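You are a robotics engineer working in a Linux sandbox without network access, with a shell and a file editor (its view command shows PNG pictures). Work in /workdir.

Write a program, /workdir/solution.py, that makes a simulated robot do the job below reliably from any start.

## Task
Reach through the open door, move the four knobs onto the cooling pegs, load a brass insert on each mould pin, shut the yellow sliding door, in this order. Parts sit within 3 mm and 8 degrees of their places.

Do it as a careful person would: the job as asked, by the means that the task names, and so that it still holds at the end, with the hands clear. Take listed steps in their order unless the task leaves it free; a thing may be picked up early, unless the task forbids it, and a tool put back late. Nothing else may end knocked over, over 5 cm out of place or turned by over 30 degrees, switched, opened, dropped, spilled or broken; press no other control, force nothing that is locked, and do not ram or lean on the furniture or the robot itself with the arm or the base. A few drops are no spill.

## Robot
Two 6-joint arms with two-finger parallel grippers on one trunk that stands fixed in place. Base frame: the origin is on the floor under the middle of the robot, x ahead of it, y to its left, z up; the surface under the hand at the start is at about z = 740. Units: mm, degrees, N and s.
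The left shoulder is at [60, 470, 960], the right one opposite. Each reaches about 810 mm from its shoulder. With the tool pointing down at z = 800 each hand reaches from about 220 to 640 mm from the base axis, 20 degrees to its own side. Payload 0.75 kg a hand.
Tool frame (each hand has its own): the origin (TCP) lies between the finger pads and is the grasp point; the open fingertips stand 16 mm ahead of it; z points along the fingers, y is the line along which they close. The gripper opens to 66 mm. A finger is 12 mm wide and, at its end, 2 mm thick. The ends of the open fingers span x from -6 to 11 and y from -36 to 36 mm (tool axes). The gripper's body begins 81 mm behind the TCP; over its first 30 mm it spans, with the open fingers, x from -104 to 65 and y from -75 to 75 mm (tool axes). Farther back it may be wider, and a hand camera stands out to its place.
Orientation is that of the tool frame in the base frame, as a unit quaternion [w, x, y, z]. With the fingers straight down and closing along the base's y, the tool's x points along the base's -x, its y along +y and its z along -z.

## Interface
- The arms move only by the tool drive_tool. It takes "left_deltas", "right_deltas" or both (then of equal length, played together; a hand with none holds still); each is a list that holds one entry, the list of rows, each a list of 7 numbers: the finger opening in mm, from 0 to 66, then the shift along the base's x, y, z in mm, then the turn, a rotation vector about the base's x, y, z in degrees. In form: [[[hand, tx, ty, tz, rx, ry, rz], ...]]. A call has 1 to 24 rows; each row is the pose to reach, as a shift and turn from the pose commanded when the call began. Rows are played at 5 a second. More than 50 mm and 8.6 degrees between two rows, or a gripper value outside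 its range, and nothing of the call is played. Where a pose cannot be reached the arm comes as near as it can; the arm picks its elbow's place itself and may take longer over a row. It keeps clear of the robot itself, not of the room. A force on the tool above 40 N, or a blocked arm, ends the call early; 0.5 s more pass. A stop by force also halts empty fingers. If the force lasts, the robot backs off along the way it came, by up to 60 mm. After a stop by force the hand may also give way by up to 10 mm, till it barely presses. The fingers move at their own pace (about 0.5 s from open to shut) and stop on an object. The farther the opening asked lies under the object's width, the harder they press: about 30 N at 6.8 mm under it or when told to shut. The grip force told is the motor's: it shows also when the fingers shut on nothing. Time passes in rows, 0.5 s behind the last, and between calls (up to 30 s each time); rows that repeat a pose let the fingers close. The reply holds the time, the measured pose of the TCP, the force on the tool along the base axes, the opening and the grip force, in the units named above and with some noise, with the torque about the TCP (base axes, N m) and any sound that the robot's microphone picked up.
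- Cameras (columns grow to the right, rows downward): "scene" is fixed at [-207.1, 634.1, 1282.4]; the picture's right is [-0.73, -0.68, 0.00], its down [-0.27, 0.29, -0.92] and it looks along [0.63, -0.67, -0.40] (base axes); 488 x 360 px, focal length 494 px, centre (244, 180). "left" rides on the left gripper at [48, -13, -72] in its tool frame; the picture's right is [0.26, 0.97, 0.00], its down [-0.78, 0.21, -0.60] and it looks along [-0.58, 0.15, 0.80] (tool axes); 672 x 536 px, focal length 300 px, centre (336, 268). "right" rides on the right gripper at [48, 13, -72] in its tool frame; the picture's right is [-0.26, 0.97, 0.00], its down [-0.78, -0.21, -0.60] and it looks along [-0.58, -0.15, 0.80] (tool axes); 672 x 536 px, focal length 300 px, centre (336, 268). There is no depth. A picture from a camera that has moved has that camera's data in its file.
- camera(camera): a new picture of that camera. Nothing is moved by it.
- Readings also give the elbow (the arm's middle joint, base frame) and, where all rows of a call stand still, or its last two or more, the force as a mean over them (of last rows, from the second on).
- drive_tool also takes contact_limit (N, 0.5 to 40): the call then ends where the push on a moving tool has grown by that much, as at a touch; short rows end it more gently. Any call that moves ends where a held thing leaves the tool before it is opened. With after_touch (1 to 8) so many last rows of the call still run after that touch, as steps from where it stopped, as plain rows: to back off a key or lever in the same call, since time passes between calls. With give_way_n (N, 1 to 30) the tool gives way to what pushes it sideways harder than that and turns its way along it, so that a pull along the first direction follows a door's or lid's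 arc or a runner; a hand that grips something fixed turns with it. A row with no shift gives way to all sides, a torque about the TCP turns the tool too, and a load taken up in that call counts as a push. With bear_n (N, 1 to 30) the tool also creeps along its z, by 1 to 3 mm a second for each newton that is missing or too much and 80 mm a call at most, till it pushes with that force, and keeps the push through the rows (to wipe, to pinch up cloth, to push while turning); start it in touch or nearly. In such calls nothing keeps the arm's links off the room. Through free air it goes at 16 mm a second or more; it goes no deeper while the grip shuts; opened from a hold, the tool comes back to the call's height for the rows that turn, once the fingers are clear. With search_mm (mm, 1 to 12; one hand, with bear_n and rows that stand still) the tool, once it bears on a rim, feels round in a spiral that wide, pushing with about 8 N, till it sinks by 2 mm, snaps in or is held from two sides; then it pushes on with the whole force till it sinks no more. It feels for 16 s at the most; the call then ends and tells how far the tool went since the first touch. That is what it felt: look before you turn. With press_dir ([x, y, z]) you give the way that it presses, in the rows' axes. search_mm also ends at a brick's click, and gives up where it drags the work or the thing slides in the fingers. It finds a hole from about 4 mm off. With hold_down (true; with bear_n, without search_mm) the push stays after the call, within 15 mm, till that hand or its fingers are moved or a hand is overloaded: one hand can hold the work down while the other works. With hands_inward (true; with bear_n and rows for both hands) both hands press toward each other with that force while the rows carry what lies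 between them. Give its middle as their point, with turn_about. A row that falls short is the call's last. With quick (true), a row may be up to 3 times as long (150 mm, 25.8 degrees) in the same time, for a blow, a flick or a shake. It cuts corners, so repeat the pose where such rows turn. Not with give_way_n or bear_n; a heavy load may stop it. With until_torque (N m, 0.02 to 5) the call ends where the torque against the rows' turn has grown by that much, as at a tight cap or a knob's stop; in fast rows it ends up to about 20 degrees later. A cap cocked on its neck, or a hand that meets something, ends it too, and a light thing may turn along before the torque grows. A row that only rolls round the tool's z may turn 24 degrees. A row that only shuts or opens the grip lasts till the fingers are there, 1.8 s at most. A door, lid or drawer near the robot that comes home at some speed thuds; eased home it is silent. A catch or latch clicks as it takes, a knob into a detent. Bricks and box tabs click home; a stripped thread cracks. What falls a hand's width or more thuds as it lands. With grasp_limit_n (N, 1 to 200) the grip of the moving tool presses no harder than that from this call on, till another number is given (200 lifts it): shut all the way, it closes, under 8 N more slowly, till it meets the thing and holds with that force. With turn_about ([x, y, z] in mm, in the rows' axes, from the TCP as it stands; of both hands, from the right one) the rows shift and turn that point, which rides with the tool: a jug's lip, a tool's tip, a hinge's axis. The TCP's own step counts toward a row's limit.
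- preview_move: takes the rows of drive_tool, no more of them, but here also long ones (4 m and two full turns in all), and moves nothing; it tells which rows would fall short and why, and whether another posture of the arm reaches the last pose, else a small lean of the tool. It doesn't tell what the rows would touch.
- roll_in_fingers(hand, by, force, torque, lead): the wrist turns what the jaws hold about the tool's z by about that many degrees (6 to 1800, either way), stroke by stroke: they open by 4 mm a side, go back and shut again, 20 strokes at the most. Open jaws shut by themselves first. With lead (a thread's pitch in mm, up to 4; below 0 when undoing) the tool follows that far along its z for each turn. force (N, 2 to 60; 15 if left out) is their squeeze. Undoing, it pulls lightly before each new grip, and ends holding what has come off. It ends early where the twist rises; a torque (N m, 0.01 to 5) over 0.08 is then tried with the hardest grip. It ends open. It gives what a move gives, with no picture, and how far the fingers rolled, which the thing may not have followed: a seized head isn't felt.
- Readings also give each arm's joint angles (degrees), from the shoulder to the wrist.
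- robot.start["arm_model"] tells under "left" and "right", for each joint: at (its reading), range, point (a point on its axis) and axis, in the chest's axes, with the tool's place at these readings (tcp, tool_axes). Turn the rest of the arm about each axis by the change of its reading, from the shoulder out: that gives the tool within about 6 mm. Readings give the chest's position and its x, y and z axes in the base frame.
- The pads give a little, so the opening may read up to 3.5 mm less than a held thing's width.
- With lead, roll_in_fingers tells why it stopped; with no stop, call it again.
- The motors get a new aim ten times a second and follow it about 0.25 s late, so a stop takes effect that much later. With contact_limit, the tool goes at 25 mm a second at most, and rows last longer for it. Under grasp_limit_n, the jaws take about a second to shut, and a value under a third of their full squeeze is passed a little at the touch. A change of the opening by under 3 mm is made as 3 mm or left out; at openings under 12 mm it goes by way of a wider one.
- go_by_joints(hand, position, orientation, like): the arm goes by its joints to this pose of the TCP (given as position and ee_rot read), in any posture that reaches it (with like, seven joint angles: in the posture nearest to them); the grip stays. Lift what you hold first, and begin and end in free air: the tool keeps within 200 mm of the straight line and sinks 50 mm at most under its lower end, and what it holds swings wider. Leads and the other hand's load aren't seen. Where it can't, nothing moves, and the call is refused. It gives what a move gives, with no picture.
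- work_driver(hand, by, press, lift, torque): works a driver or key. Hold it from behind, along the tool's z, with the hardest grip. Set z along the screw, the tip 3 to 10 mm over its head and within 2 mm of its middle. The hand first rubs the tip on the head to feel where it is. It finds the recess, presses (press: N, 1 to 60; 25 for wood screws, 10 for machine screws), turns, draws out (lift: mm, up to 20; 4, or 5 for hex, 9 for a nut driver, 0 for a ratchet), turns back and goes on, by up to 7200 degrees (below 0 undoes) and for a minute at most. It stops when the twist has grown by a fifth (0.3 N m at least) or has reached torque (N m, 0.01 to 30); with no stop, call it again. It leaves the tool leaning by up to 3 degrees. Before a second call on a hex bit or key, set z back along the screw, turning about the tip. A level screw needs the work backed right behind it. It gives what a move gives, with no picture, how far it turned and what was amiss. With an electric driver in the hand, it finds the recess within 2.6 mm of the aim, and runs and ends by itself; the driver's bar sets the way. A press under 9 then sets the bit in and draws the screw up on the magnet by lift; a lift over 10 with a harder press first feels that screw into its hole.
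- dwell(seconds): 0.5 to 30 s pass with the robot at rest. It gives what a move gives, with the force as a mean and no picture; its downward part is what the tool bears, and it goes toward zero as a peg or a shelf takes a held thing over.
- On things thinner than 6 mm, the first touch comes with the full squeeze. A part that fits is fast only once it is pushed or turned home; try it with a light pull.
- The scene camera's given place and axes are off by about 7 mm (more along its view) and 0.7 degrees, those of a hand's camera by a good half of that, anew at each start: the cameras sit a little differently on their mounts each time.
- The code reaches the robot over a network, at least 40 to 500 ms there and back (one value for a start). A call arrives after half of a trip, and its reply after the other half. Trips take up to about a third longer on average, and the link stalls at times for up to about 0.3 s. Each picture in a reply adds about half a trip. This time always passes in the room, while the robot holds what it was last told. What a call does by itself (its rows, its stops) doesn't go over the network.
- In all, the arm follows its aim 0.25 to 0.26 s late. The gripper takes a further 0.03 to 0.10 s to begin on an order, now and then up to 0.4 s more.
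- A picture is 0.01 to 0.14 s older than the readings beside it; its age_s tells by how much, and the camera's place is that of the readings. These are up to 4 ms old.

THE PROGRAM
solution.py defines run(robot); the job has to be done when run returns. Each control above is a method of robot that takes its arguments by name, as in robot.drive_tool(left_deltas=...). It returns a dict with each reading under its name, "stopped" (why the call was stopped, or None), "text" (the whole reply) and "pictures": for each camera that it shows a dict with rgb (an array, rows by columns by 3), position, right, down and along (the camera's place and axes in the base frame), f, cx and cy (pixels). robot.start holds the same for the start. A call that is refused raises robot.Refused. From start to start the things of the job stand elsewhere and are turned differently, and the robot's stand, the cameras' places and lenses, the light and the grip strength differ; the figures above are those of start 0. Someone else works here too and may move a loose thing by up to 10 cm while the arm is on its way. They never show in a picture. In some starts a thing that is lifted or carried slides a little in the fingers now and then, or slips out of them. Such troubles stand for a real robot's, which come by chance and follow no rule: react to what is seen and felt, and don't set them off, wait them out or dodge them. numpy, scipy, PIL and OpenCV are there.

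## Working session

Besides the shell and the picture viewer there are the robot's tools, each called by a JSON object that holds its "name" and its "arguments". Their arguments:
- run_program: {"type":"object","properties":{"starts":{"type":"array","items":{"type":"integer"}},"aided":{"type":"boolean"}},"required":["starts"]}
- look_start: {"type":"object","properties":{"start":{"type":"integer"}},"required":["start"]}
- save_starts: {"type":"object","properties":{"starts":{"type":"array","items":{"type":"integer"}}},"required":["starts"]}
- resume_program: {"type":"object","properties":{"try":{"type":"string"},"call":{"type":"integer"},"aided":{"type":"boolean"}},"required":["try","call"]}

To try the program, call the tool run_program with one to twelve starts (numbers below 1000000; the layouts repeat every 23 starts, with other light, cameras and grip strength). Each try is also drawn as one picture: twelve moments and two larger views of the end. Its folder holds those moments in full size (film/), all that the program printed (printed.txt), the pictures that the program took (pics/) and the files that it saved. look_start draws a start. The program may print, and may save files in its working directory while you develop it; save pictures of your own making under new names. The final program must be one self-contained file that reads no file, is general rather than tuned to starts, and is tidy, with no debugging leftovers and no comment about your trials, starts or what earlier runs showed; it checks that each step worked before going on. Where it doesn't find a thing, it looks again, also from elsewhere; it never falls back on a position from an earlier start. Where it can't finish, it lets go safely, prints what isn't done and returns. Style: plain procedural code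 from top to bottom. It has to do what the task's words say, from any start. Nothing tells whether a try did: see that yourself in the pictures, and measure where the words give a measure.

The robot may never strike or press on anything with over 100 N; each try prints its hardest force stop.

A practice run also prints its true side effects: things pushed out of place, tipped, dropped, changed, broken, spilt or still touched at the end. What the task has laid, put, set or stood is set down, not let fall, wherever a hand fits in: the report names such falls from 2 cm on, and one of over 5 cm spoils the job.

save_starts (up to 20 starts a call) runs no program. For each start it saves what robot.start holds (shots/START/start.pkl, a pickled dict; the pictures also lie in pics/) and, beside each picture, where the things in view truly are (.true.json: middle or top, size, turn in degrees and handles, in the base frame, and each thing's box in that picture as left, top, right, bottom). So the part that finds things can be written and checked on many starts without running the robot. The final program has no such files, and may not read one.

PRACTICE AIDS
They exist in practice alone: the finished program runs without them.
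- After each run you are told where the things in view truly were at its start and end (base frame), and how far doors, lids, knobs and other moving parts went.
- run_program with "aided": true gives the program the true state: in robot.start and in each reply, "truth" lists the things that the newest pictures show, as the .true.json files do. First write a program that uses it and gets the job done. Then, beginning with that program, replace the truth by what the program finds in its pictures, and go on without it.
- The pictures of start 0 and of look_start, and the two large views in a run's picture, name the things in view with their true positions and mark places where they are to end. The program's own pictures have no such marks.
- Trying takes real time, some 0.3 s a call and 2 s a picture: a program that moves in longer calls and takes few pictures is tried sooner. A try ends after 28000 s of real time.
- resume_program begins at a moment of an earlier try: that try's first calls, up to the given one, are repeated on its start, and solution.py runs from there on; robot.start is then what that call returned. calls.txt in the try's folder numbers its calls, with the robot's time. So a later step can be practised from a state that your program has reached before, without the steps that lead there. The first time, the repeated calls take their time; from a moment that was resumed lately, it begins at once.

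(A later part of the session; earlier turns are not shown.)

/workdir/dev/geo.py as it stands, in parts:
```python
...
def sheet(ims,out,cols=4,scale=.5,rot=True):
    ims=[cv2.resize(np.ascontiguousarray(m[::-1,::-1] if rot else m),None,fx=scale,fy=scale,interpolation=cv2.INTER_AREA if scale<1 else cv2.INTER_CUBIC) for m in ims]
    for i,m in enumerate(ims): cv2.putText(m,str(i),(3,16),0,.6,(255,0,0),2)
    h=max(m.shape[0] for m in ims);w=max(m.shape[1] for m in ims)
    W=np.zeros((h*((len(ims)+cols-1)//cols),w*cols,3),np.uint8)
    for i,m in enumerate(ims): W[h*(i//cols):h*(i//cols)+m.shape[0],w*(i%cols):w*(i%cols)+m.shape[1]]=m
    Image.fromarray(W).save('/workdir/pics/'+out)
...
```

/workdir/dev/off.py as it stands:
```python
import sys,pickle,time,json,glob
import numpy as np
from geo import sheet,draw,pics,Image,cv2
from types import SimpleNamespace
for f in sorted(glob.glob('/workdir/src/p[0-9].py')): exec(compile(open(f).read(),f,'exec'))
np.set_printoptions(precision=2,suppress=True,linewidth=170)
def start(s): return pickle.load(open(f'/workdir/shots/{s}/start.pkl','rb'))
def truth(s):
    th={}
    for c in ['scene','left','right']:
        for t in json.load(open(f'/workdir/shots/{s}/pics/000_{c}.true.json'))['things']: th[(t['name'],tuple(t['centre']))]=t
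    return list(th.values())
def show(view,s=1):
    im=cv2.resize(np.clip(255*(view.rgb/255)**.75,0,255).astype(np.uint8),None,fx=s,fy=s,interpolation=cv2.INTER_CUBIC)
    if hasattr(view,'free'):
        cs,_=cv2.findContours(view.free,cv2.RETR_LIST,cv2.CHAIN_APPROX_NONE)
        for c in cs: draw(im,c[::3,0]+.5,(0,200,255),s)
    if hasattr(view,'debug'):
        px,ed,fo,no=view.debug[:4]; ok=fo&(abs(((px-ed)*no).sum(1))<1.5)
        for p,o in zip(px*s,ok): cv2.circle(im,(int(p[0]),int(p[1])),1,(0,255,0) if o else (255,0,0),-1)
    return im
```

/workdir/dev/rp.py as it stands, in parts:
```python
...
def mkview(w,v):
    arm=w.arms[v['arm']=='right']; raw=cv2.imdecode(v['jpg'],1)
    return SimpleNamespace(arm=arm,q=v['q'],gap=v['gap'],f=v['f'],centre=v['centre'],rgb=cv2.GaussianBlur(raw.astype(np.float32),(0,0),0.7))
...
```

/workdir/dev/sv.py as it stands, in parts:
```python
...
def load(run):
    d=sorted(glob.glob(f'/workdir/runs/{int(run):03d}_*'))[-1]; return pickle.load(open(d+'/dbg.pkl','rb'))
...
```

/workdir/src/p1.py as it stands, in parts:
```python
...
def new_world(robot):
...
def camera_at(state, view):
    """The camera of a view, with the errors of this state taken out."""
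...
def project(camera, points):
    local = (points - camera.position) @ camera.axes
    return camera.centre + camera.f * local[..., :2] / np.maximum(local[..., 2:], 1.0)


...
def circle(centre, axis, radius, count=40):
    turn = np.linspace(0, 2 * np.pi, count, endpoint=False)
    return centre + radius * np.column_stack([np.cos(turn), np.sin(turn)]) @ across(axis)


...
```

```bash
cd /workdir && cut -c1-170 runs/012_start6/printed.txt | head -330; cd dev; python3 sv.py 12 64 65 66 73 | grep -v "  T "
```

```text
[4] view 0 left 213/341 120/172 77/92 152/152 120/135 K2 I4
[4] view 1 right 253/395 90/137 184/184 83/88 18/18 K4 I4
[4] view 2 left 90/164 140/144 0/0 152/152 192/211 K4 I4
[4] view 3 right 158/210 130/137 173/173 0/0 0/0 K4 I4
[4] job left knob [451.6  11.6 849. ] [-0. -0.  1.] ('cooling', (-193.0, -85.0, 752.0))
[9] view 4 left 126/188 164/170 0/0 0/0 0/0 K4 I4
[15] at grip [-0.5 -0.3 -0.7]
[16] view 5 left 101/165 123/143 0/0 0/0 0/0 K4 I4
[18] gap 41.3 [ 3.5 -0.3  8.7]
[20] view 6 left 116/173 125/129 0/0 0/0 0/0 K4 I4 held [4.2 0.5 8.9] -14.6 0.0 score 0.63 shown 0.80 ERR [ 1.4 -1.   0.4] tilt 1 1
[23] view 7 left 40/55 8/8 76/87 0/0 0/0 K4 I4 held [4.1 0.2 9. ] -15.1 0.1 score 0.58 shown 0.78 ERR [ 0.1 -1.5 -0.5] tilt 1 1
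[25] view 8 left 33/45 3/3 72/84 0/0 0/0 K4 I4 held [4.1 0.1 9. ] -15.4 0.1 score 0.60 shown 0.77 ERR [ 0.1 -1.1  0. ] tilt 0 2
[25] lower [ -0.6   2.1 -28. ] 0 [-0.7 -0.4  0. ] [-1.5  3.4  1.9]
[26] lower [  1.7  -2.3 -18.8] 0 [ 0.2 -0.4  0.4] [-0.8  2.4  0.7]
[27] lower [  1.6  -2.1 -14.1] 0 [ 1.  -0.9  0.3] [-3.7  8.2  1.7]
[28] lower [  0.6   0.2 -13. ] 0 [ 1.7 -1.3  0.5] [-3.3  6.9  1. ]
[29] lower [  0.9   1.4 -10.9] 0 [ 2.8 -0.5  1.2] [-3.6  4.7  1.4]
[30] lower [ 0.6  1.4 -7.4] 0 [ 3.5 -0.   1.4] [-2.2  3.1  1.2]
[31] lower [ 1.   1.3 -4.7] 0 [ 4.2 -0.8  2.7] [-1.   3.   1.9]
[32] lower [ 0.9  1.3 -0.8] 0 [ 4.2 -1.   3.8] [-1.6  3.1  1.3]
[36] view 9 left 37/53 3/3 110/120 0/0 0/0 K4 I4
[36] job left knob [512.8  28.  849. ] [-0. -0.  1.] ('cooling', (-193.0, -155.0, 752.0))
[39] view 10 left 61/62 86/90 0/0 0/0 0/0 K4 I4
[43] at grip [ 1.2  0.4 -0.3]
[44] view 11 left 33/35 74/75 0/0 0/0 0/0 K4 I4
[46] gap 39.8 [0.7 0.5 9. ]
[48] view 12 left 54/59 98/101 0/0 0/0 0/0 K4 I4 held [ 0.2 -0.2  9.2] -29.7 -0.0 score 0.61 shown 0.73 ERR [ 0.5 -1.8  0.5] tilt 1 0
[51] view 13 left 18/35 0/0 50/50 0/0 0/0 K4 I4 held [ 0.8 -0.   9.7] -29.3 0.0 score 0.43 shown 0.75 ERR [-0.9 -1.2  0.3] tilt 2 6
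[53] view 14 left 14/27 0/0 35/37 0/0 0/0 K4 I4 held [0.8 0.  9.8] -28.8 0.1 score 0.63 shown 0.75 ERR [-0.5 -1.3  0.6] tilt 0 3
[53] lower [ -2.3  -2.2 -26.6] 0 [-1.2 -0.4 -0. ] [-2.6  8.5  1.5]
[54] lower [  1.6  -0.6 -18.3] 0 [ 0.5 -1.5  4. ] [-4.1 10.2  1.1]
[55] lower [ -0.4  -1.2 -17.4] 0 [-0.2  1.8 -1. ] [-3.4 10.2  1.8]
[56] lower [ -0.9   0.6 -16.7] 0 [-0.5  1.1 -0.7] [-4.  10.5  1.3]
[57] lower [ -1.5   2.2 -15.3] 0 [-1.3  3.1 -5.4] [-3.  11.1  2.8]
[58] lower [ -0.9   3.1 -15.2] 0 [-1.9  5.4 -3.8] [  4.  -12.2  -2.6]
[59] lower [  1.6  -1.3 -12.6] 0 [-1.6  4.5 -5.5] [ 2.7 -9.4 -4.2]
[60] lower [ -1.2   2.9 -15.5] 1 [-0.5  1.6 -2.4] [-2.4  7.2  1.1]
[61] lower [ -1.7   3.7 -18.7] 0 [ -2.4   6.8 -10.3] [  4.  -12.5  -3.1]
[62] lower [  0.5  -0.2 -16.3] 0 [-0.1  0.3 -0.1] [  4.7 -12.1  -3.6]
[63] lower [ -0.6   1.  -16.1] 1 [0.4 0.1 0. ] [-3.8 10.4  1.3]
[64] lower [ -0.6   1.5 -15.2] 0 [ 0.2  0.3 -0.3] [-1.3  0.8  3.4]
[65] lower [ -0.5   1.1 -15.2] 0 [-0.3  1.6  0.8] [  3.3 -10.8  -3.6]
[66] lower [  1.   -0.9 -11.3] 0 [-0.3  1.5 -3.7] [ 2.3 -4.1  1.9]
[67] lower [ 1.2 -0.7 -7.5] 0 [ 0.9  0.3 -0. ] [-3.4  7.4  1.4]
[68] lower [ 1.  -0.1 -6.1] 0 [ 1.2 -0.2  1.6] [-0.3 -1.   1.3]
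[69] lower [ 0.8  0.1 -3.3] 0 [ 1.3 -0.6  3.1] [ 0.6 -0.7  2. ]
[70] lower [ 0.7 -0.1 -1.6] 0 [ 1.4 -0.   0.7] [-5.1 12.7  7.4]
[71] lower [ 0.7  0.  -1.5] 1 [ 1.4 -0.  -1.4] [-3.5  8.9  9.5]
[72] lower [ 0.7  0.2 -1.2] 2 [ 1.5  0.1 -3.1] [-4.8 12.  11.1]
[76] view 15 left 13/25 0/0 72/82 0/0 0/0 K4 I4
[76] job right knob [426.9 -58.2 849. ] [-0. -0.  1.] ('cooling', (-193.0, -225.0, 752.0))
[82] view 16 right 162/210 146/160 0/0 4/4 0/0 K4 I4
[86] at grip [-0.5 -0.1 -0.9]
[87] view 17 right 140/180 134/151 0/0 0/0 0/0 K4 I4
[89] gap 40.8 [4.3 1.3 7.7]
[91] view 18 right 151/198 131/149 0/0 0/0 0/0 K4 I4 held [ 4.5 -0.5  7. ] -9.4 0.1 score 0.69 shown 0.78 ERR [ 0.2 -0.1  0.6] tilt 0 0
[94] view 19 right 11/16 0/0 35/35 0/0 0/0 K4 I4 held [ 4.9 -0.3  6.6] -9.7 0.0 score 0.66 shown 0.78 ERR [-1.5  0.8  0.9] tilt 0 1
[96] view 20 right 6/6 0/0 33/34 0/0 0/0 K4 I4 held [ 5.  -0.3  6.4] -9.8 -0.0 score 0.68 shown 0.77 ERR [-1.6  0.5  0.4] tilt 0 1
[96] lower [ -2.8  -0.3 -27.4] 0 [ 0.4 -0.2 -0. ] [-2.6 -2.6  1.6]
[97] lower [ -1.4   0.4 -20.5] 0 [-0. -0. -0.] [-1.7 -3.   1.3]
[98] lower [  0.1  -0.2 -17.4] 0 [-0. -0. -0.] [-2.4 -1.9  1.5]
[99] lower [  0.6   0.5 -14.1] 0 [ 0.2 -0.2 -0. ] [-2.1 -1.3  3. ]
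[100] lower [ -0.1   0.2 -10.4] 0 [ 0.3 -0.3  0. ] [-2.2 -3.1  1.9]
[101] lower [-0.3 -0.5 -7.5] 0 [0. 0. 0.] [-1.2 -3.8  1.7]
[102] lower [ 0.4 -0.4 -4.3] 0 [-0. -0. -0.] [-1.5 -3.9  1.5]
[103] lower [ 0.1 -0.3 -2.4] 0 [-0.  0. -0.] [-3.1 -4.2  7.9]
[104] lower [ 0.1 -0.4 -1. ] 0 [ 0.7  1.7 -0.2] [-5.1 -6.3 14.5]
[108] view 21 right 5/5 0/0 59/60 0/0 0/0 K4 I4
[108] job right knob [511.9 -57.7 849.2] [-0.  0.  1.] ('cooling', (-193.0, -295.0, 752.0))
[111] view 22 right 73/95 96/98 0/0 0/0 0/0 K4 I4
[114] at grip [0.3 0.1 0.3]
[115] view 23 right 59/82 48/48 0/0 0/0 0/0 K4 I4
[117] gap 41.5 [2.1 0.5 7.4]
[119] view 24 right 63/74 96/96 0/0 0/0 0/0 K4 I4 held [ 1.6 -0.2  6.7] -18.9 0.1 score 0.50 shown 0.77 ERR [-0.5 -0.9  0.3] tilt 1 1
[123] view 25 right 5/10 0/0 33/40 0/0 0/0 K4 I4 held [ 1.5 -0.4  6.3] -19.0 0.3 score 0.44 shown 0.77 ERR [-0.9 -1.3 -0.2] tilt 2 2
[125] view 26 right 2/2 0/0 18/25 0/0 0/0 K4 I4 held [ 1.7 -0.2  6.4] -19.5 0.4 score 0.67 shown 0.77 ERR [-0.9 -1.3  0.1] tilt 0 1
[125] lower [  0.3   1.7 -26.1] 0 [-0.7 -1.1 -0.5] [0.2 0.1 1.7]
[126] lower [  0.3  -1.4 -19.2] 0 [-0.8 -0.1 -0. ] [-2.5 -2.2  0.1]
[127] lower [ -0.1  -0.4 -16.5] 0 [-0.1 -0.6  0. ] [-2.7 -2.5  0.8]
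[128] lower [  0.1   1.  -13.5] 0 [0.3 0.7 0.5] [-1.2 -1.4  0.9]
[129] lower [ -0.4   1.7 -10.4] 0 [-1.3  0.8 -0.2] [-0.5 -2.2  2.6]
[130] lower [-0.6  1.3 -6.7] 0 [-2.3  1.4 -0.2] [-0.9 -5.6  2.1]
[131] lower [-0.9  1.5 -3.7] 0 [-2.9  1.  -0.4] [ 0.3 -4.7  2.8]
[132] lower [-0.9  1.6 -1.8] 0 [-2.2  1.8 -0.2] [-3.7 -5.2 12. ]
[133] lower [-1.6  1.6 -0.2] 0 [-2.4  1.7 -0.4] [-2.3 -6.2 13.6]
[137] view 27 right 0/0 0/0 29/29 0/0 0/0 K4 I4
[140] view 28 right 156/337 203/225 68/68 6/6 0/0 K4 I4
[142] view 29 right 209/329 84/99 77/77 0/0 0/0 K4 I4
[142] job right insert [341.4  55.5 749. ] [-0. -0.  1.] ('mould', (-42.2, -43.6, 835.0))
[145] view 30 right 82/130 5/5 0/0 40/44 23/23 K4 I4
[150] at grip [-0.5 -1.1 -0.8]
[151] view 31 right 56/90 0/0 0/0 24/27 18/18 K4 I4
[153] gap 14.5 [ 5.3  1.1 13.9]
[154]    stopped in row 8 (right hand): the held thing left the tool; the commanded pose is now the measured one
Setback: the insert slipped out of the fingers.
[156] job right insert [343.7 146.5 749. ] [ 0. -0.  1.] ('mould', (-42.2, 43.6, 835.0))
[159] view 32 right 32/45 0/0 0/0 39/46 35/38 K4 I3
[164] at grip [ 0.4 -0.7 -0.3]
[165] view 33 right 21/30 0/0 0/0 25/30 32/32 K4 I3
[167] gap 13.9 [ 5.   0.5 13.5]
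[169] view 34 right 15/30 0/0 0/0 58/70 14/15 K4 I3 held [ 4.5 -0.4 13.8] -28.4 0.1 score 0.90 shown 0.52 ERR [ 0.6 -0.  -0.5] tilt 1 180
[172] view 35 right 34/58 132/144 0/0 52/91 25/25 K4 I3 held [ 2.9 -0.8 18.2] -33.4 0.0 score 0.79 shown 0.53 ERR [ 2.1  4.1 -4.3] tilt 4 180
[174] view 36 right 31/57 115/135 0/0 55/100 16/16 K4 I3 held [ 3.  -0.9 18. ] -32.8 0.0 score 0.86 shown 0.53 ERR [ 2.3  4.  -3.8] tilt 1 176
[174] lower [  1.7   2.2 -28.2] 0 [-0.1 -0.4  1.1] [ 5.8  5.7 -2.1]
[175] lower [ -0.1  -1.3 -23.3] 0 [-0.4 -0.4 -0.3] [-5.2 -5.4  0. ]
[176] lower [  0.6   0.8 -18.4] 0 [-0.4 -0.3 -0.2] [-2.1 -2.6  0.7]
[177] lower [  1.1   1.1 -17.1] 0 [0.5 0.6 0.8] [-3.4 -4.2  1.2]
[178] lower [ -0.1   0.2 -17.7] 0 [-0.2  0.1  0.1] [-5.  -4.3  1. ]
[179] lower [ -0.9  -0.7 -15.9] 0 [-1.1 -0.5 -0.6] [-2.  -2.1  0.7]
[180] lower [  0.2  -0.6 -15.2] 0 [-1.  -0.7  2.2] [ 5.3  4.9 -1.9]
[181] lower [ -0.1  -0.9 -11. ] 0 [-0.  -0.6 -0.2] [-6.  -5.2  0.3]
[182] lower [ -0.3  -1.3 -11. ] 1 [-0.5 -1.5 -3.5] [-2.5 -2.3  4.2]
[183] lower [ -1.2  -2.5 -10.5] 2 [ 0.6 -0.8 -0.5] [-2.6 -3.6  5. ]
[184] lower [-0.8 -3.9 -6.4] 0 [ 1.1 -1.8 -0.4] [-2.3 -3.6  1.5]
[185] lower [-1.1 -4.4 -5. ] 0 [ 1.  -2.1 -0.2] [-2.4 -2.2  2.2]
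[186] lower [-1.  -4.2 -1.1] 0 [ 1.6 -1.6 -0.2] [-4.7 -3.1  1.1]
[187] lower [-1.1 -4.1  1. ] 0 [ 1.9 -1.5  0. ] [-4.6 -5.5  0.7]
[191] view 37 right 49/71 119/133 0/0 39/78 24/25 K4 I3
[191] job left insert [323.5 180.  749. ] [ 0. -0.  1.] ('mould', (-42.2, -43.6, 835.0))
[198] view 38 left 112/192 0/0 0/0 57/59 40/48 K4 I3
[203] at grip [ 0.7 -0.7 -1.3]
[204] view 39 left 84/160 0/0 0/0 56/70 17/21 K4 I3
[206] gap 14.6 [ 3.7 -1.1 15.9]
[208] view 40 left 116/180 0/0 0/0 62/62 42/48 K4 I3 held [ 3.3  0.2 16.3] -22.2 -0.1 score 0.93 shown 0.53 ERR [ 0.7  0.2 -0.5] tilt 3 2
[211] view 41 left 68/90 143/150 34/34 0/0 0/0 K4 I3 held [ 3.3  0.2 16.6] -22.5 -0.1 score 1.42 shown 0.53 ERR [-0.2 -1.3 -0.9] tilt 1 2
[213] view 42 left 59/86 120/126 34/35 0/0 0/0 K4 I3 held [ 3.1  0.2 17. ] -22.5 -0.2 score 1.38 shown 0.55 ERR [-0.2 -1.2 -0.8] tilt 0 2
[213] lower [  0.4   0.3 -25.2] 0 [-0.7 -0.5  0.4] [  7.8 -10.6  -0.8]
[214] lower [ -2.5   0.4 -24.5] 1 [ 0.1  0.8 -5.1] [1.1 0.6 1.2]
[215] lower [  1.2  -4.6 -13.4] 0 [-1.2  0.   1.5] [-3.1  5.6  4.3]
[216] lower [ -0.6  -1.9 -13.5] 1 [-1.9 -1.3 -0. ] [-3.5  4.7  6.7]
[217] lower [ 0.5  0.1 -5.8] 0 [-0.1  0.7 -0.3] [0.3 0.6 1.5]
[218] lower [ 0.5  0.2 -3.5] 0 [0.  0.4 1.2] [ 1.  -1.2  2.9]
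[219] lower [ 0.7 -0.1  0.3] 0 [ 0.4 -0.2  4.2] [-3.5  4.2  1.8]
[223] view 43 left 84/104 131/139 32/34 0/0 0/0 K4 I3
[223] job left insert [351.9 302.7 749. ] [-0. -0.  1.] ('mould', (42.2, -43.6, 835.0))
Setback: the left arm finds no free path.
[225] job left insert [351.9 302.7 749. ] [-0. -0.  1.] ('mould', (42.2, -43.6, 835.0))
Setback: the left arm finds no free path.
[227] job left insert [351.9 302.7 749. ] [-0. -0.  1.] ('mould', (42.2, -43.6, 835.0))
Setback: the left arm finds no free path.
[229] job left insert [351.9 302.7 749. ] [-0. -0.  1.] ('machine', (-130.0, 100, 740.0))
Setback: the left arm finds no free path.
[231] job left insert [351.9 302.7 749. ] [-0. -0.  1.] ('mould', (42.2, 43.6, 835.0))
Setback: the left arm finds no free path.
[233] job left insert [351.9 302.7 749. ] [-0. -0.  1.] ('machine', (-130.0, 50, 740.0))
[237] view 44 left 6/6 0/0 0/0 13/14 43/43 K4 I3
[241] at grip [ 1.1 -0.2 -0.5]
[242] view 45 left 0/0 0/0 0/0 11/12 29/29 K4 I3
[244] gap 14.5 [ 3.4 -1.3 15.9]
[246] view 46 left 7/7 0/0 0/0 9/9 43/43 K4 I3 held [ 3.   0.2 15.9] 23.1 0.0 score 0.68 shown 0.52 ERR [-0.2 -0.7 -0.8] tilt 1 1
Setback: the left arm finds no free path.
[252] view 47 left 25/45 19/19 19/19 33/52 0/0 K4 I3 held [ 3.1  0.2 15.8] 23.8 -0.1 score 0.81 shown 0.53 ERR [-0.1 -1.1 -2. ] tilt 1 1
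[254] view 48 left 18/38 12/12 11/11 9/23 0/0 K4 I3 held [ 3.   0.1 15.7] 24.1 -0.2 score 0.97 shown 0.50 ERR [-0.3 -1.2 -2. ] tilt 0 2
[254] lower [  0.4   0.1 -13. ] 0 [-0.4  1.9 -2.5] [-2.8  4.5  6.7]
[255] lower [ -2.8   3.7 -12.8] 1 [ 0.5 -0.3 -0.2] [-5.3  8.1 12.7]
[256] lower [ -2.9   3.6 -12.7] 2 [-2.8  1.1 -6.1] [-2.3  2.5 18.2]
[257] lower [-1.8  2.  -8.3] 0 [-3.6  0.7 -3. ] [-2.6  4.8 19.5]
[258] lower [-2.1  2.1 -8.2] 1 [-5.5  2.6 -7.4] [ 0.1  0.5 22.5]
[259] lower [-2.1  2.  -8.1] 2 [ -7.2   4.3 -11.6] [-0.8  1.8 24.9]
[260] lower [ 3.1  0.5 -6.7] 0 [-3.7  0.9 -5.2] [-6.   6.8 30.5]
[261] lower [7.1 0.1 5.5] 0 [ 3.8 -1.4 -1.4] [-9.1 11.2 21.7]
[265] view 49 left 18/38 1/1 9/9 3/18 0/0 K4 I3
Setback: the insert is not where it was put.
[268] job right insert [334.1  37.5 743.5] [-0. -0.  1.] ('mould', (42.2, -43.6, 835.0))
[274] view 50 right 93/138 3/8 0/0 36/41 23/23 K4 I4
Setback: the insert is not where it was.
[276] job right insert [356.1  17.9 749. ] [-0. -0.  1.] ('mould', (42.2, -43.6, 835.0))
[279] view 51 right 79/165 69/100 0/0 5/5 0/0 K4 I3
[284] at grip [ 0.4  0.8 -1.1]
[285] view 52 right 45/117 21/32 0/0 5/5 0/0 K4 I3
[287] gap 14.6 [ 3.9  1.  15.6]
[289] view 53 right 56/139 24/45 0/0 8/8 7/9 K4 I3 held [ 3.8 -0.3 15.8] -17.9 0.2 score 1.33 shown 0.53 ERR [ 0.4  0.1 -1.1] tilt 0 1
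[292] view 54 right 45/52 139/144 0/0 0/0 0/0 K4 I3 held [ 3.7 -0.4 16.1] -17.7 0.5 score 1.41 shown 0.53 ERR [ 0.6 -0.7 -1.2] tilt 0 1
[294] view 55 right 36/41 108/108 0/0 0/0 0/0 K4 I3 held [ 3.7 -0.4 16.2] -17.7 0.6 score 1.20 shown 0.53 ERR [-0.1 -0.8 -1.4] tilt 0 1
[294] lower [  2.5   0.8 -23.6] 0 [-0.3  0.4  0. ] [-2.2 -2.9 -0.4]
[295] lower [ -0.5   0.3 -24.5] 1 [0.6 0.5 0.3] [-5.1 -4.   0.5]
[296] lower [ -1.1   0.3 -19. ] 0 [-0.4  0.4  0. ] [-2.8 -4.5  0.2]
[297] lower [  0.5   0.3 -15.8] 0 [-0.   0.  -0.7] [0.1 0.7 1.2]
[298] lower [  0.1  -0.4 -12.2] 0 [1.6 1.5 0.7] [-5.9 -5.8  1.3]
[299] lower [ -1.4  -2.3 -12.2] 1 [1.7 1.2 0.7] [-5.  -5.3  1.3]
[300] lower [-1.3 -0.6 -8.5] 0 [0.4 0.4 0.2] [2.3 2.7 1.5]
[301] lower [-1.4 -1.5 -8.6] 1 [0.6 0.6 0.3] [-5.9 -5.8  1. ]
[302] lower [-1.4 -1.4 -5.9] 0 [1.5 1.4 0.7] [-5.7 -4.5  1.1]
[303] lower [-1.1 -1.2 -3.7] 0 [2.9 2.7 1.2] [-11.   -8.8   3.1]
[304] lower [-1.2 -1.3 -3.1] 1 [3.8 3.4 1.6] [-15.9 -13.8   4.8]
[305] lower [-1.6 -1.6 -2.5] 2 [4.2 3.9 1.8] [-16.9 -15.9   6.8]
[309] view 56 right 46/54 120/122 0/0 0/0 0/0 K4 I3
[312] view 57 right 47/84 45/69 0/0 97/144 103/146 K4 I4
[312] job left insert [357.5 152.1 749. ] [ 0. -0.  1.] ('mould', (42.2, 43.6, 835.0))
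[319] view 58 left 137/178 2/2 0/0 4/5 60/60 K4 I4
[323] at grip [ 0.7 -0.2 -0.2]
[324] view 59 left 121/165 0/0 0/0 9/9 16/16 K4 I4
[326] gap 15.0 [ 3.4 -0.8 15.7]
[328] view 60 left 57/85 2/2 0/0 7/7 71/71 K4 I4 held [ 2.9  0.2 16. ] -34.4 0.3 score 1.32 shown 0.55 ERR [1.2 0.4 0.1] tilt 2 1
[331] view 61 left 80/82 124/132 0/0 0/0 0/0 K4 I4 held [ 4.4  0.3 20.1] -35.5 0.3 score 1.23 shown 0.58 ERR [ 1.6 -0.4 -0.9] tilt 2 2
[333] view 62 left 85/87 122/132 0/0 0/0 0/0 K4 I4 held [ 4.3  0.3 20.3] -35.4 0.3 score 1.29 shown 0.58 ERR [ 1.7 -0.3 -1. ] tilt 0 0
[333] lower [ -0.7   0.6 -26. ] 0 [-0.1 -0.1  0. ] [ 8.  -8.6 -1.8]
[334] lower [  0.8   0.1 -21.1] 0 [-0.8  0.2 -4.5] [ 0.1 -0.2  1.8]
[335] lower [  1.8  -0.8 -17.1] 0 [ 1.1 -1.1  3.2] [-3.5  5.1  0.6]
[336] lower [  0.7  -2.  -16.3] 0 [-0.7  0.  -0.7] [-4.2  3.8 -0.2]
[337] lower [  1.2   1.2 -17.4] 0 [-1.2  0.2 -0.9] [-4.4  7.1 -0.6]
[338] lower [  0.5   2.  -18.8] 0 [-0.2  1.1 -0.4] [-0.3  0.5 -3.5]
[339] lower [ -1.1   0.9 -19.4] 0 [-1.7  1.3 -1.6] [ 4.1 -4.3 -3.3]
[340] lower [ -0.3  -0.2 -18.5] 0 [-1.   0.2  0. ] [ 5.7 -7.7 -1.1]
[341] lower [  1.3   0.1 -13.4] 0 [-1.4 -0.8 -0.4] [-4.3  5.5  1. ]
[342] lower [  0.8   1.3 -12.7] 1 [-0.5  0.1 -0.6] [-5.6  6.3  2.5]
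[343] lower [  0.    1.9 -12.8] 2 [-0.4  1.5 -3.8] [-3.2  3.6  3.7]
[344] lower [  0.    1.7 -12.7] 3 [-0.4  3.  -7.1] [-3.3  2.5  5.7]
[345] lower [-1.8  0.1 -6.9] 0 [-1.8  2.4 -3.8] [ 5.3 -5.9  3.8]
[346] lower [-1.7  0.2 -3.2] 0 [-1.   1.5 -1.2] [-1.1  2.5  2.3]
[347] lower [-1.6  0.1 -1.1] 0 [-0.8  1.2 -1. ] [-1.4  0.2  2.2]
[348] lower [-1.5  0.1 -0.1] 0 [-0.7  1.2 -1.7] [-0.2 -0.7  1.8]
[352] view 63 left 81/81 121/129 0/0 0/0 0/0 K4 I4
[359] view 64 right 149/208 220/233 0/0 0/0 41/45 K4 I4
[361] view 65 right 208/283 246/278 0/0 24/28 30/31 K4 I4
[361] door left [ 0.8 -0.4 -0.5] 418.5 393.5
[366] view 66 left 188/305 212/264 0/0 0/0 79/101 K4 I4
[371] handle gap 15.8
Setback: the fingers missed the handle.
[376] door left [ 0.8 -0.4 -0.5] 419.3 394.3
[378] view 67 left 215/313 185/241 0/0 0/0 77/101 K4 I4
[383] handle gap 15.8
Setback: the fingers missed the handle.
[388] door left [ 0.8 -0.4 -0.5] 419.0 394.0
[390] view 68 left 230/314 198/248 0/0 0/0 79/101 K4 I4
[395] handle gap 15.8
Setback: the fingers missed the handle.
[400] door left [ 0.8 -0.4 -0.5] 418.8 393.8
[402] view 69 left 229/308 197/251 0/0 0/0 77/100 K4 I4
[407] handle gap 15.8
Setback: the fingers missed the handle.
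[412] door left [ 0.8 -0.4 -0.5] 418.7 393.7
[414] view 70 left 226/311 201/252 0/0 0/0 76/100 K4 I4
[419] handle gap 15.8
Setback: the fingers missed the handle.
[424] door left [ 0.8 -0.4 -0.5] 418.1 393.1
[426] view 71 left 226/305 215/262 0/0 0/0 79/101 K4 I4
[431] handle gap 15.8
Setback: the fingers missed the handle.
[436] door left [ 0.8 -0.4 -0.5] 417.3 392.3
[438] view 72 left 237/319 201/243 0/0 0/0 79/101 K4 I4
[443] handle gap 15.8
Setback: the fingers missed the handle.
[448] door left [ 0.8 -0.4 -0.5] 417.0 392.0
[450] view 73 left 231/305 204/254 0/0 0/0 80/100 K4 I4
[455] handle gap 15.8
Setback: the fingers missed the handle.
Not done: the door is not shut.
real 434 cpu 125
64 call 359 right gap 66.0 state [ 1.2  0.1 -0.2 -3.8  1.6 -1.  -0.9 -1.1 -5.4 -0.4 -0.3  0.1] [470.9 -12.3  -0.1  -0.2  -0.3   0.   -0.1  -1.    0.1  -0.6   0.2  -0.   -0.5  -1.   -0.1]
     check insert [428.4  31.  844.1] -> [428.3  31.  844.1] [0.01, 0.0, 1.0] 1.29 1.00
     check insert [512.8 -55.6 844.2] -> [512.1 -56.2 844.2] [0.02, 0.02, 1.0] 1.28 1.00
     check insert [511.3  32.1 844.1] -> [512.3  31.2 844.2] [0.02, -0.02, 1.0] 1.26 1.00
     find insert [526.   42.6 844. ] -> [520.5  38.9 844. ] [0.0, 0.0, 1.0] 0.49 0.65
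     find insert [525.8 -53.4 844. ] -> [517.8 -57.2 842.8] [-0.05, 1.0, -0.0] 0.49 0.77
65 call 361 right gap 66.0 state [ 1.2  0.1 -0.2 -3.6  1.6 -1.  -0.9 -1.2 -5.4 -0.4 -0.3  0.1] [470.8 -12.3  -0.1  -0.2  -0.2   0.   -0.   -1.    0.1   1.6  -0.2  -0.1  -0.5  -1.5  -0.1]
     check insert [428.  -55.8 844.1] -> [427.9 -56.2 844.2] [0.01, -0.02, 1.0] 1.37 1.00
     check insert [428.3  31.  844.1] -> [428.6  31.7 844.1] [0.01, 0.0, 1.0] 1.31 0.90
     check insert [512.  -56.2 844.2] -> [512.4 -56.3 844.2] [0.02, 0.02, 1.0] 1.12 1.00
     check insert [512.2  31.3 844.2] -> [512.7  31.5 844.2] [0.02, -0.02, 1.0] 1.28 1.00
     find insert [562.   75.5 793.5] -> [557.   69.7 793.5] [-0.0, -0.0, 1.0] 0.46 0.28
     find insert [565.   81.5 788.7] -> [563.7  77.3 792.3] [-0.67, 0.74, 0.0] 0.64 0.43
     find insert [561.7 -38.5 793.5] -> [557.  -41.4 793.5] [-0.0, -0.0, 1.0] 0.47 0.28
     find insert [571.   84.5 788.7] -> [568.   80.7 787.5] [-0.65, 0.76, 0.0] 0.65 0.45
     find insert [568.   78.5 793.5] -> [563.6  77.2 792.3] [-0.67, 0.74, 0.0] 0.63 0.43
66 call 366 left gap 50.0 state [-0.   0.5 -0.3  0.9  0.7 -2.2 -1.3  4.1  0.7  0.1 -0.2  0.3] [470.7 -12.1  -0.1   0.2  -0.6   0.   -0.   -1.    0.1   1.6  -0.3  -0.1  -0.5  -0.7  -0.1]
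     find insert [540.9  96.7 788.7] -> [547.3  95.3 788.7] [0.0, 0.0, 1.0] 0.62 0.57
     find insert [531.9  99.7 788.7] -> [535.8 102.1 788.6] [-0.0, -0.0, 1.0] 0.49 0.72
     find insert [537.9 102.7 788.7] -> [543.1  97.8 788.7] [0.0, 0.0, 1.0] 0.59 0.53
     find insert [543.9  90.7 788.7] -> [546.1  96.  788.7] [0.0, 0.0, 1.0] 0.64 0.53
73 call 450 left gap 49.8 state [-0.2  0.7 -0.9  1.5  0.3 -2.9 -1.3  4.1  0.6  0.1 -0.2  0.2] [470.8 -12.2  -0.1   1.7  -3.3   0.1  -0.   -1.    0.1   1.7  -0.5  -0.1  -0.4  -3.7  -0.1]
     find insert [538.   90.7 788.7] -> [543.7  90.1 788.7] [0.0, 0.0, 1.0] 0.47 0.47
```

View /workdir/pics/sv.png

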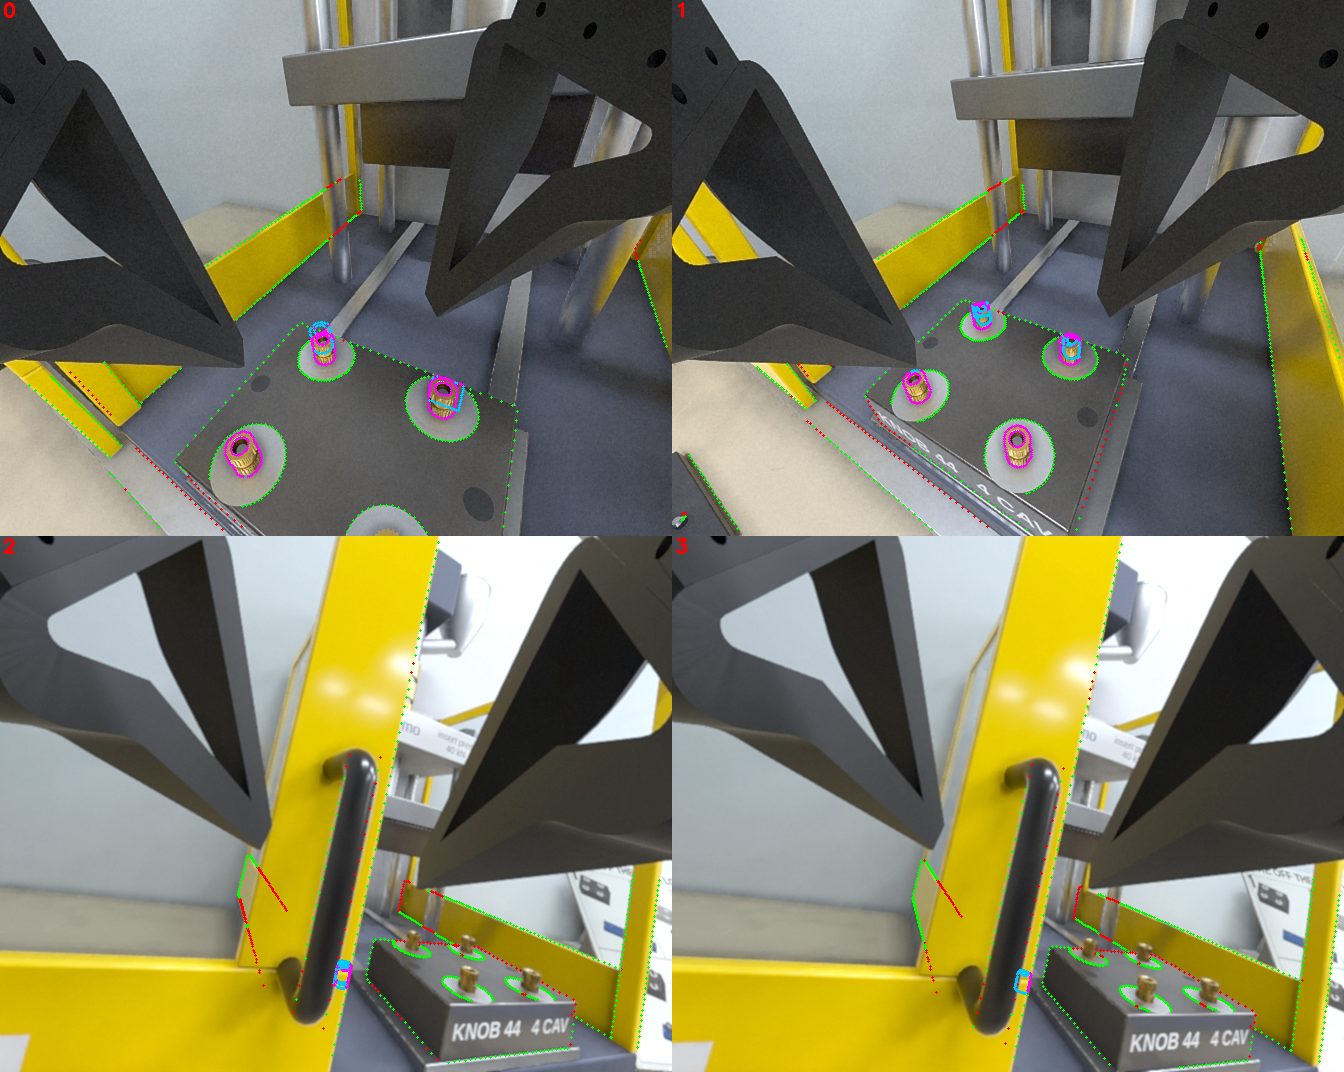

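```bash
cd /workdir/dev; python3 sv.py 12 35 36 45 47 48 49 | grep -v "T [fyl]"
```

```text
35 call 172 right gap 13.9 state [ 1.1  0.   0.  -4.   1.3 -0.8 -0.8 -1.3 -5.4 -0.4 -0.3  0.1] [471.3 -13.   -0.2   0.1   0.    0.1   0.2  -0.5   0.1  -0.4   0.4   0.   -0.4  -0.8  -0.1]
     held insert [434.1  33.1 892.8] -> [435.4  36.4 889.7] [0.02, 0.07, 1.0] 0.79 0.53
     check insert [323.5 180.  749. ] -> [323.2 180.8 749. ] [0.0, -0.0, 1.0] 1.28 1.00
      T brass insert [355.0, 304.0, 749.0] 0 125.0
      T brass insert [327.0, 183.0, 749.0] 0 99.0
      T brass insert [437.0, 35.0, 894.0] 180 -174.0
      T brass insert [357.0, 33.0, 747.0] 90 61.0
36 call 174 right gap 13.9 state [ 1.1 -0.   0.1 -4.1  1.2 -0.8 -0.8 -1.3 -5.4 -0.4 -0.3  0.1] [471.3 -13.   -0.2   0.1   0.    0.1   0.2  -0.5   0.1  -0.5   0.4   0.   -0.4  -0.9  -0.1]
     held insert [427.6  28.6 872.1] -> [427.6  28.4 872.2] [0.0, -0.01, 1.0] 0.86 0.53
     check insert [323.5 180.  749. ] -> [323.1 181.1 749. ] [0.0, -0.0, 1.0] 1.30 1.00
     find insert [353.2 285.3 749. ] -> [352.6 292.6 747.8] [-0.32, 0.95, -0.0] 0.45 0.73
      T brass insert [355.0, 304.0, 749.0] 0 125.0
      T brass insert [327.0, 183.0, 749.0] 0 99.0
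      T brass insert [429.0, 27.0, 876.0] 176 -174.0
      T brass insert [357.0, 33.0, 747.0] 90 61.0
45 call 242 left gap 34.2 state [ 0.  -0.5  0.5  0.6  0.9 -2.  -1.2  4.3  0.6  0.2 -0.2  0.3] [471.1 -12.2  -0.1  -0.6   0.2   0.   -0.6  -0.5   0.1  -0.   -0.7   0.   -0.7  -2.   -0.1]
     check insert [351.5 301.4 749. ] -> [351.3 301.3 748.9] [-0.0, 0.0, 1.0] 1.29 1.00
      T brass insert [355.0, 304.0, 749.0] 0 125.0
      T brass insert [433.0, -54.0, 844.0] 0 55.0
      T brass insert [433.0, 34.0, 844.0] 180 -173.0
      T brass insert [357.0, 33.0, 747.0] 90 61.0
47 call 252 left gap 14.5 state [-0.  -0.4  0.5  0.9  0.5 -2.3 -1.2  4.3  0.6  0.2 -0.2  0.3] [471.2 -12.4  -0.1  -0.8   0.3   0.   -0.3  -1.3   0.1  -0.5  -0.7   0.   -0.8  -1.9  -0.1]
     held insert [340.1  37.8 784.9] -> [340.1  37.9 785. ] [0.02, 0.0, 1.0] 0.81 0.53
     find insert [355.3  33.9 749. ] -> [353.5  30.  749. ] [-0.0, 0.0, 1.0] 0.51 0.43
      T brass insert [344.0, 41.0, 787.0] 1 164.0
      T brass insert [433.0, -54.0, 844.0] 0 55.0
      T brass insert [433.0, 34.0, 844.0] 180 -173.0
      T brass insert [357.0, 33.0, 747.0] 90 61.0
48 call 254 left gap 14.1 state [-0.  -0.5  0.5  0.9  0.5 -2.2 -1.2  4.3  0.6  0.2 -0.2  0.3] [471.2 -12.4  -0.1  -1.    0.3   0.   -0.2  -1.3   0.1  -0.7  -0.8  -0.   -0.8  -1.9  -0.1]
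     held insert [341.1  37.9 761.9] -> [340.9  37.8 762. ] [-0.0, 0.0, 1.0] 0.97 0.50
      T brass insert [345.0, 41.0, 764.0] 2 162.0
      T brass insert [433.0, -54.0, 844.0] 0 55.0
      T brass insert [433.0, 34.0, 844.0] 180 -173.0
      T brass insert [357.0, 32.0, 747.0] 90 59.0
49 call 265 left gap 28.1 state [-0.  -0.5  0.6  1.   0.5 -2.2 -1.2  4.2  0.6  0.2 -0.2  0.3] [471.2 -12.4  -0.1  -1.    0.3   0.   -0.2  -1.3   0.1  -0.7  -0.8  -0.   -0.8  -1.9  -0.1]
     find insert [328.3  45.9 749. ] -> [330.2  42.9 748.9] [-0.0, 0.0, 1.0] 1.30 1.00
      T brass insert [334.0, 46.0, 749.0] 0 156.0
      T brass insert [433.0, -54.0, 844.0] 0 55.0
      T brass insert [433.0, 34.0, 844.0] 180 -173.0
      T brass insert [361.0, 21.0, 749.0] 0 84.0
```

View /workdir/pics/sv.png

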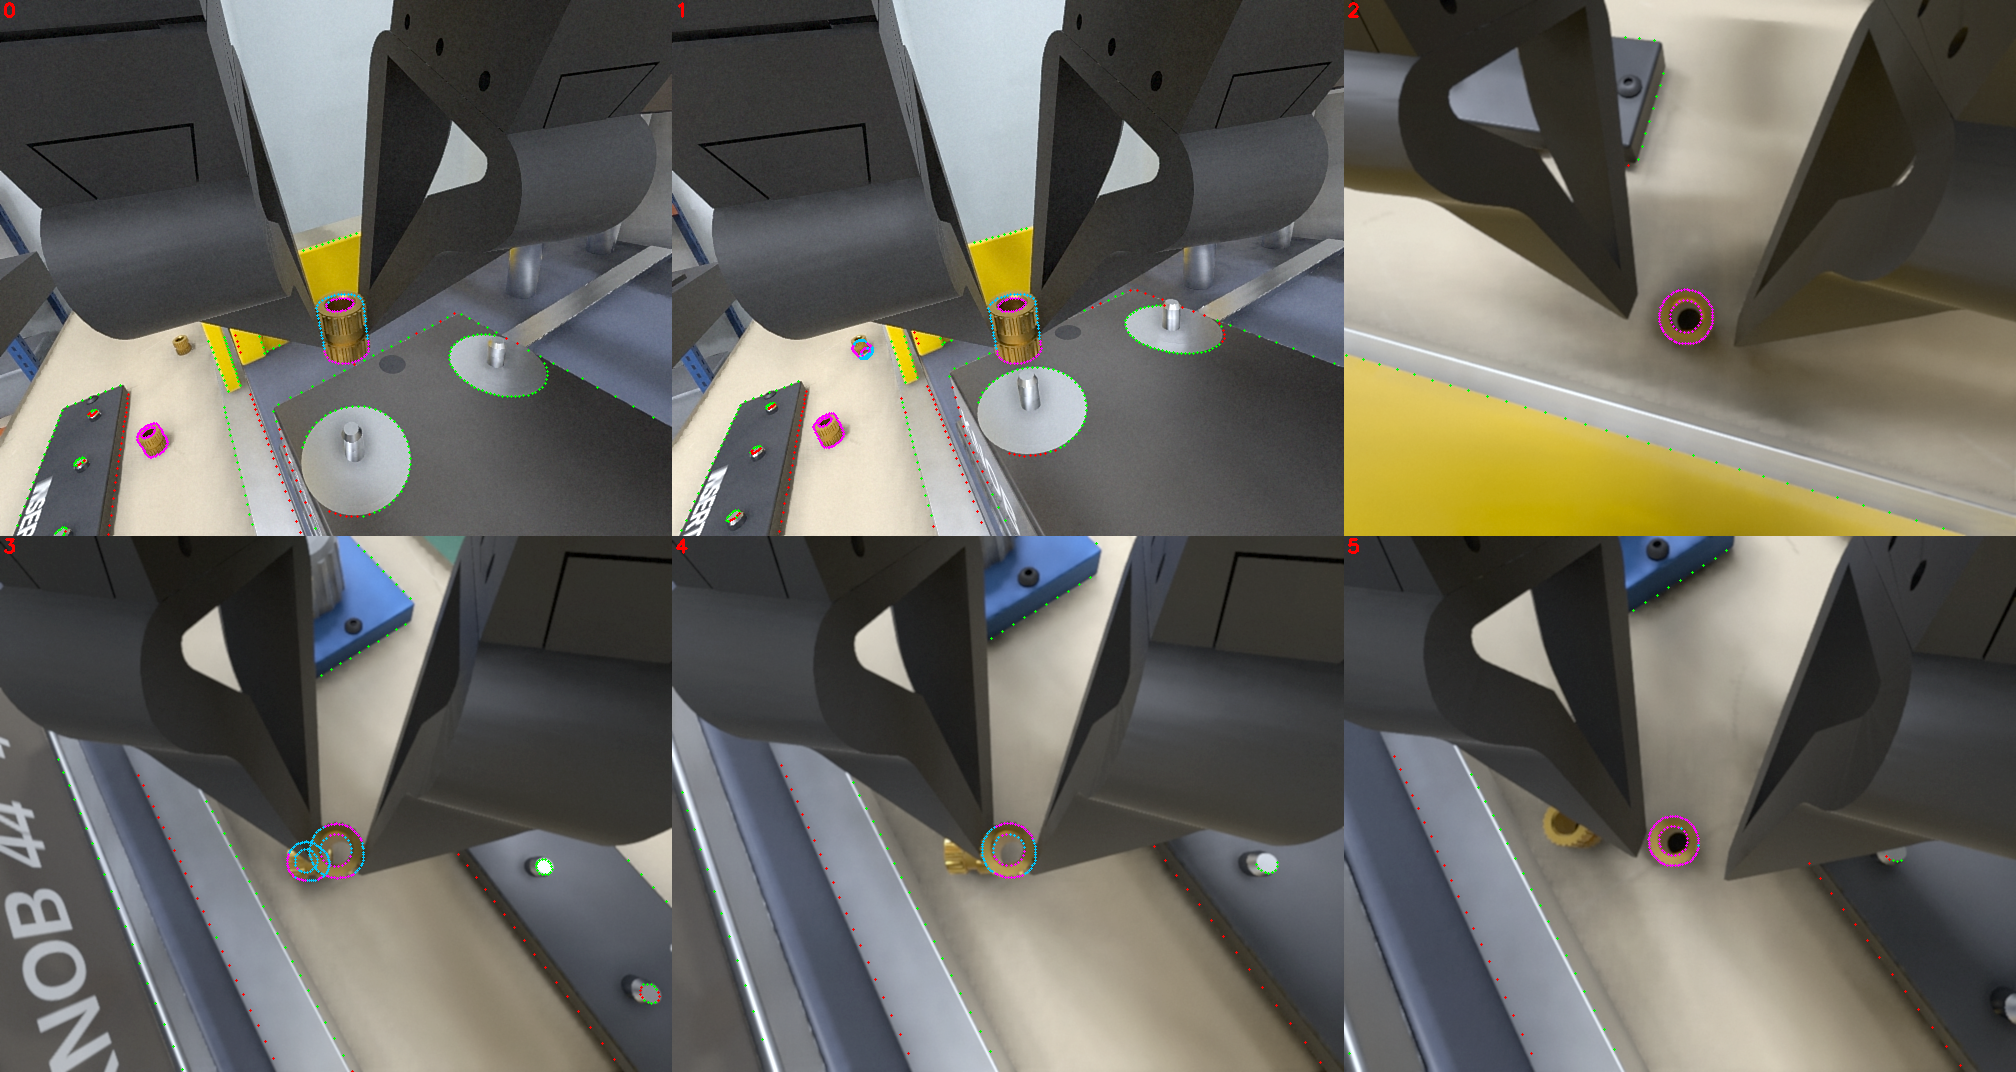

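```bash
cd /workdir/dev && cat > t27.py <<'EOF'
import rp
from rp import *
D=load(12); ims=[]
for i in (31,33,35,36,39,41,45,47,52,54,59,61):
    v=D['views'][i]; w=new_world(SimpleNamespace(start=D['start'])); w.state=v['state']; view=mkview(w,v); cam=camera_at(w.state,view)
    f=min([f for f in v['fits'] if f[1]=='insert' and f[0]!='find'],key=lambda f:np.linalg.norm(f[3]-cam.position)); c=project(cam,f[3]).astype(int)
    raw=cv2.imdecode(v['jpg'],1); o=c-48; im=cv2.resize(np.clip(255*(raw[o[1]:o[1]+96,o[0]:o[0]+96]/255)**.7,0,255).astype(np.uint8),None,fx=5,fy=5,interpolation=cv2.INTER_CUBIC)
    for p in (f[7][0]-o)*5: cv2.circle(im,(int(p[0]),int(p[1])),1,(255,0,255),-1)
    ims.append(im)
sheet(ims,'sv.png',cols=4,scale=1)
EOF
python3 t27.py; python3 -c "
import pickle;s=pickle.load(open('/workdir/shots/0/start.pkl','rb'));print(s['arm_model']['left'])"
```

```text
{'at': [60.63, 17.31, 0.0, 66.58, -0.01, 97.15, 60.48], 'range': [[-175.0, 175.0], [-104.0, 70.0], [0.0, 0.0], [2.0, 178.0], [-175.0, 175.0], [-105.0, 126.0], [-175.0, 175.0]], 'point': [[60.0, 470.0, -48.0], [60.0, 470.0, 0.0], [60.0, 470.0, 0.0], [131.7, 342.6, 268.7], [229.2, 169.3, 289.9], [278.0, 82.7, 300.6], [277.0, 84.4, 195.8]], 'axis': [[0.0, 0.0, -1.0], [0.8715, 0.4904, 0.0], [0.0, 0.0, 0.0], [0.8715, 0.4904, 0.0], [-0.4876, 0.8665, -0.1063], [0.8715, 0.4904, 0.0002], [0.0088, -0.016, 0.9998]], 'slides': [False, False, False, False, False, False, False], 'tcp': [276.3, 85.9, 100.9], 'tool_axes': [[-1.0, 0.0017, 0.008], [0.0019, 0.9999, 0.016], [-0.008, 0.016, -0.9998]]}
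```

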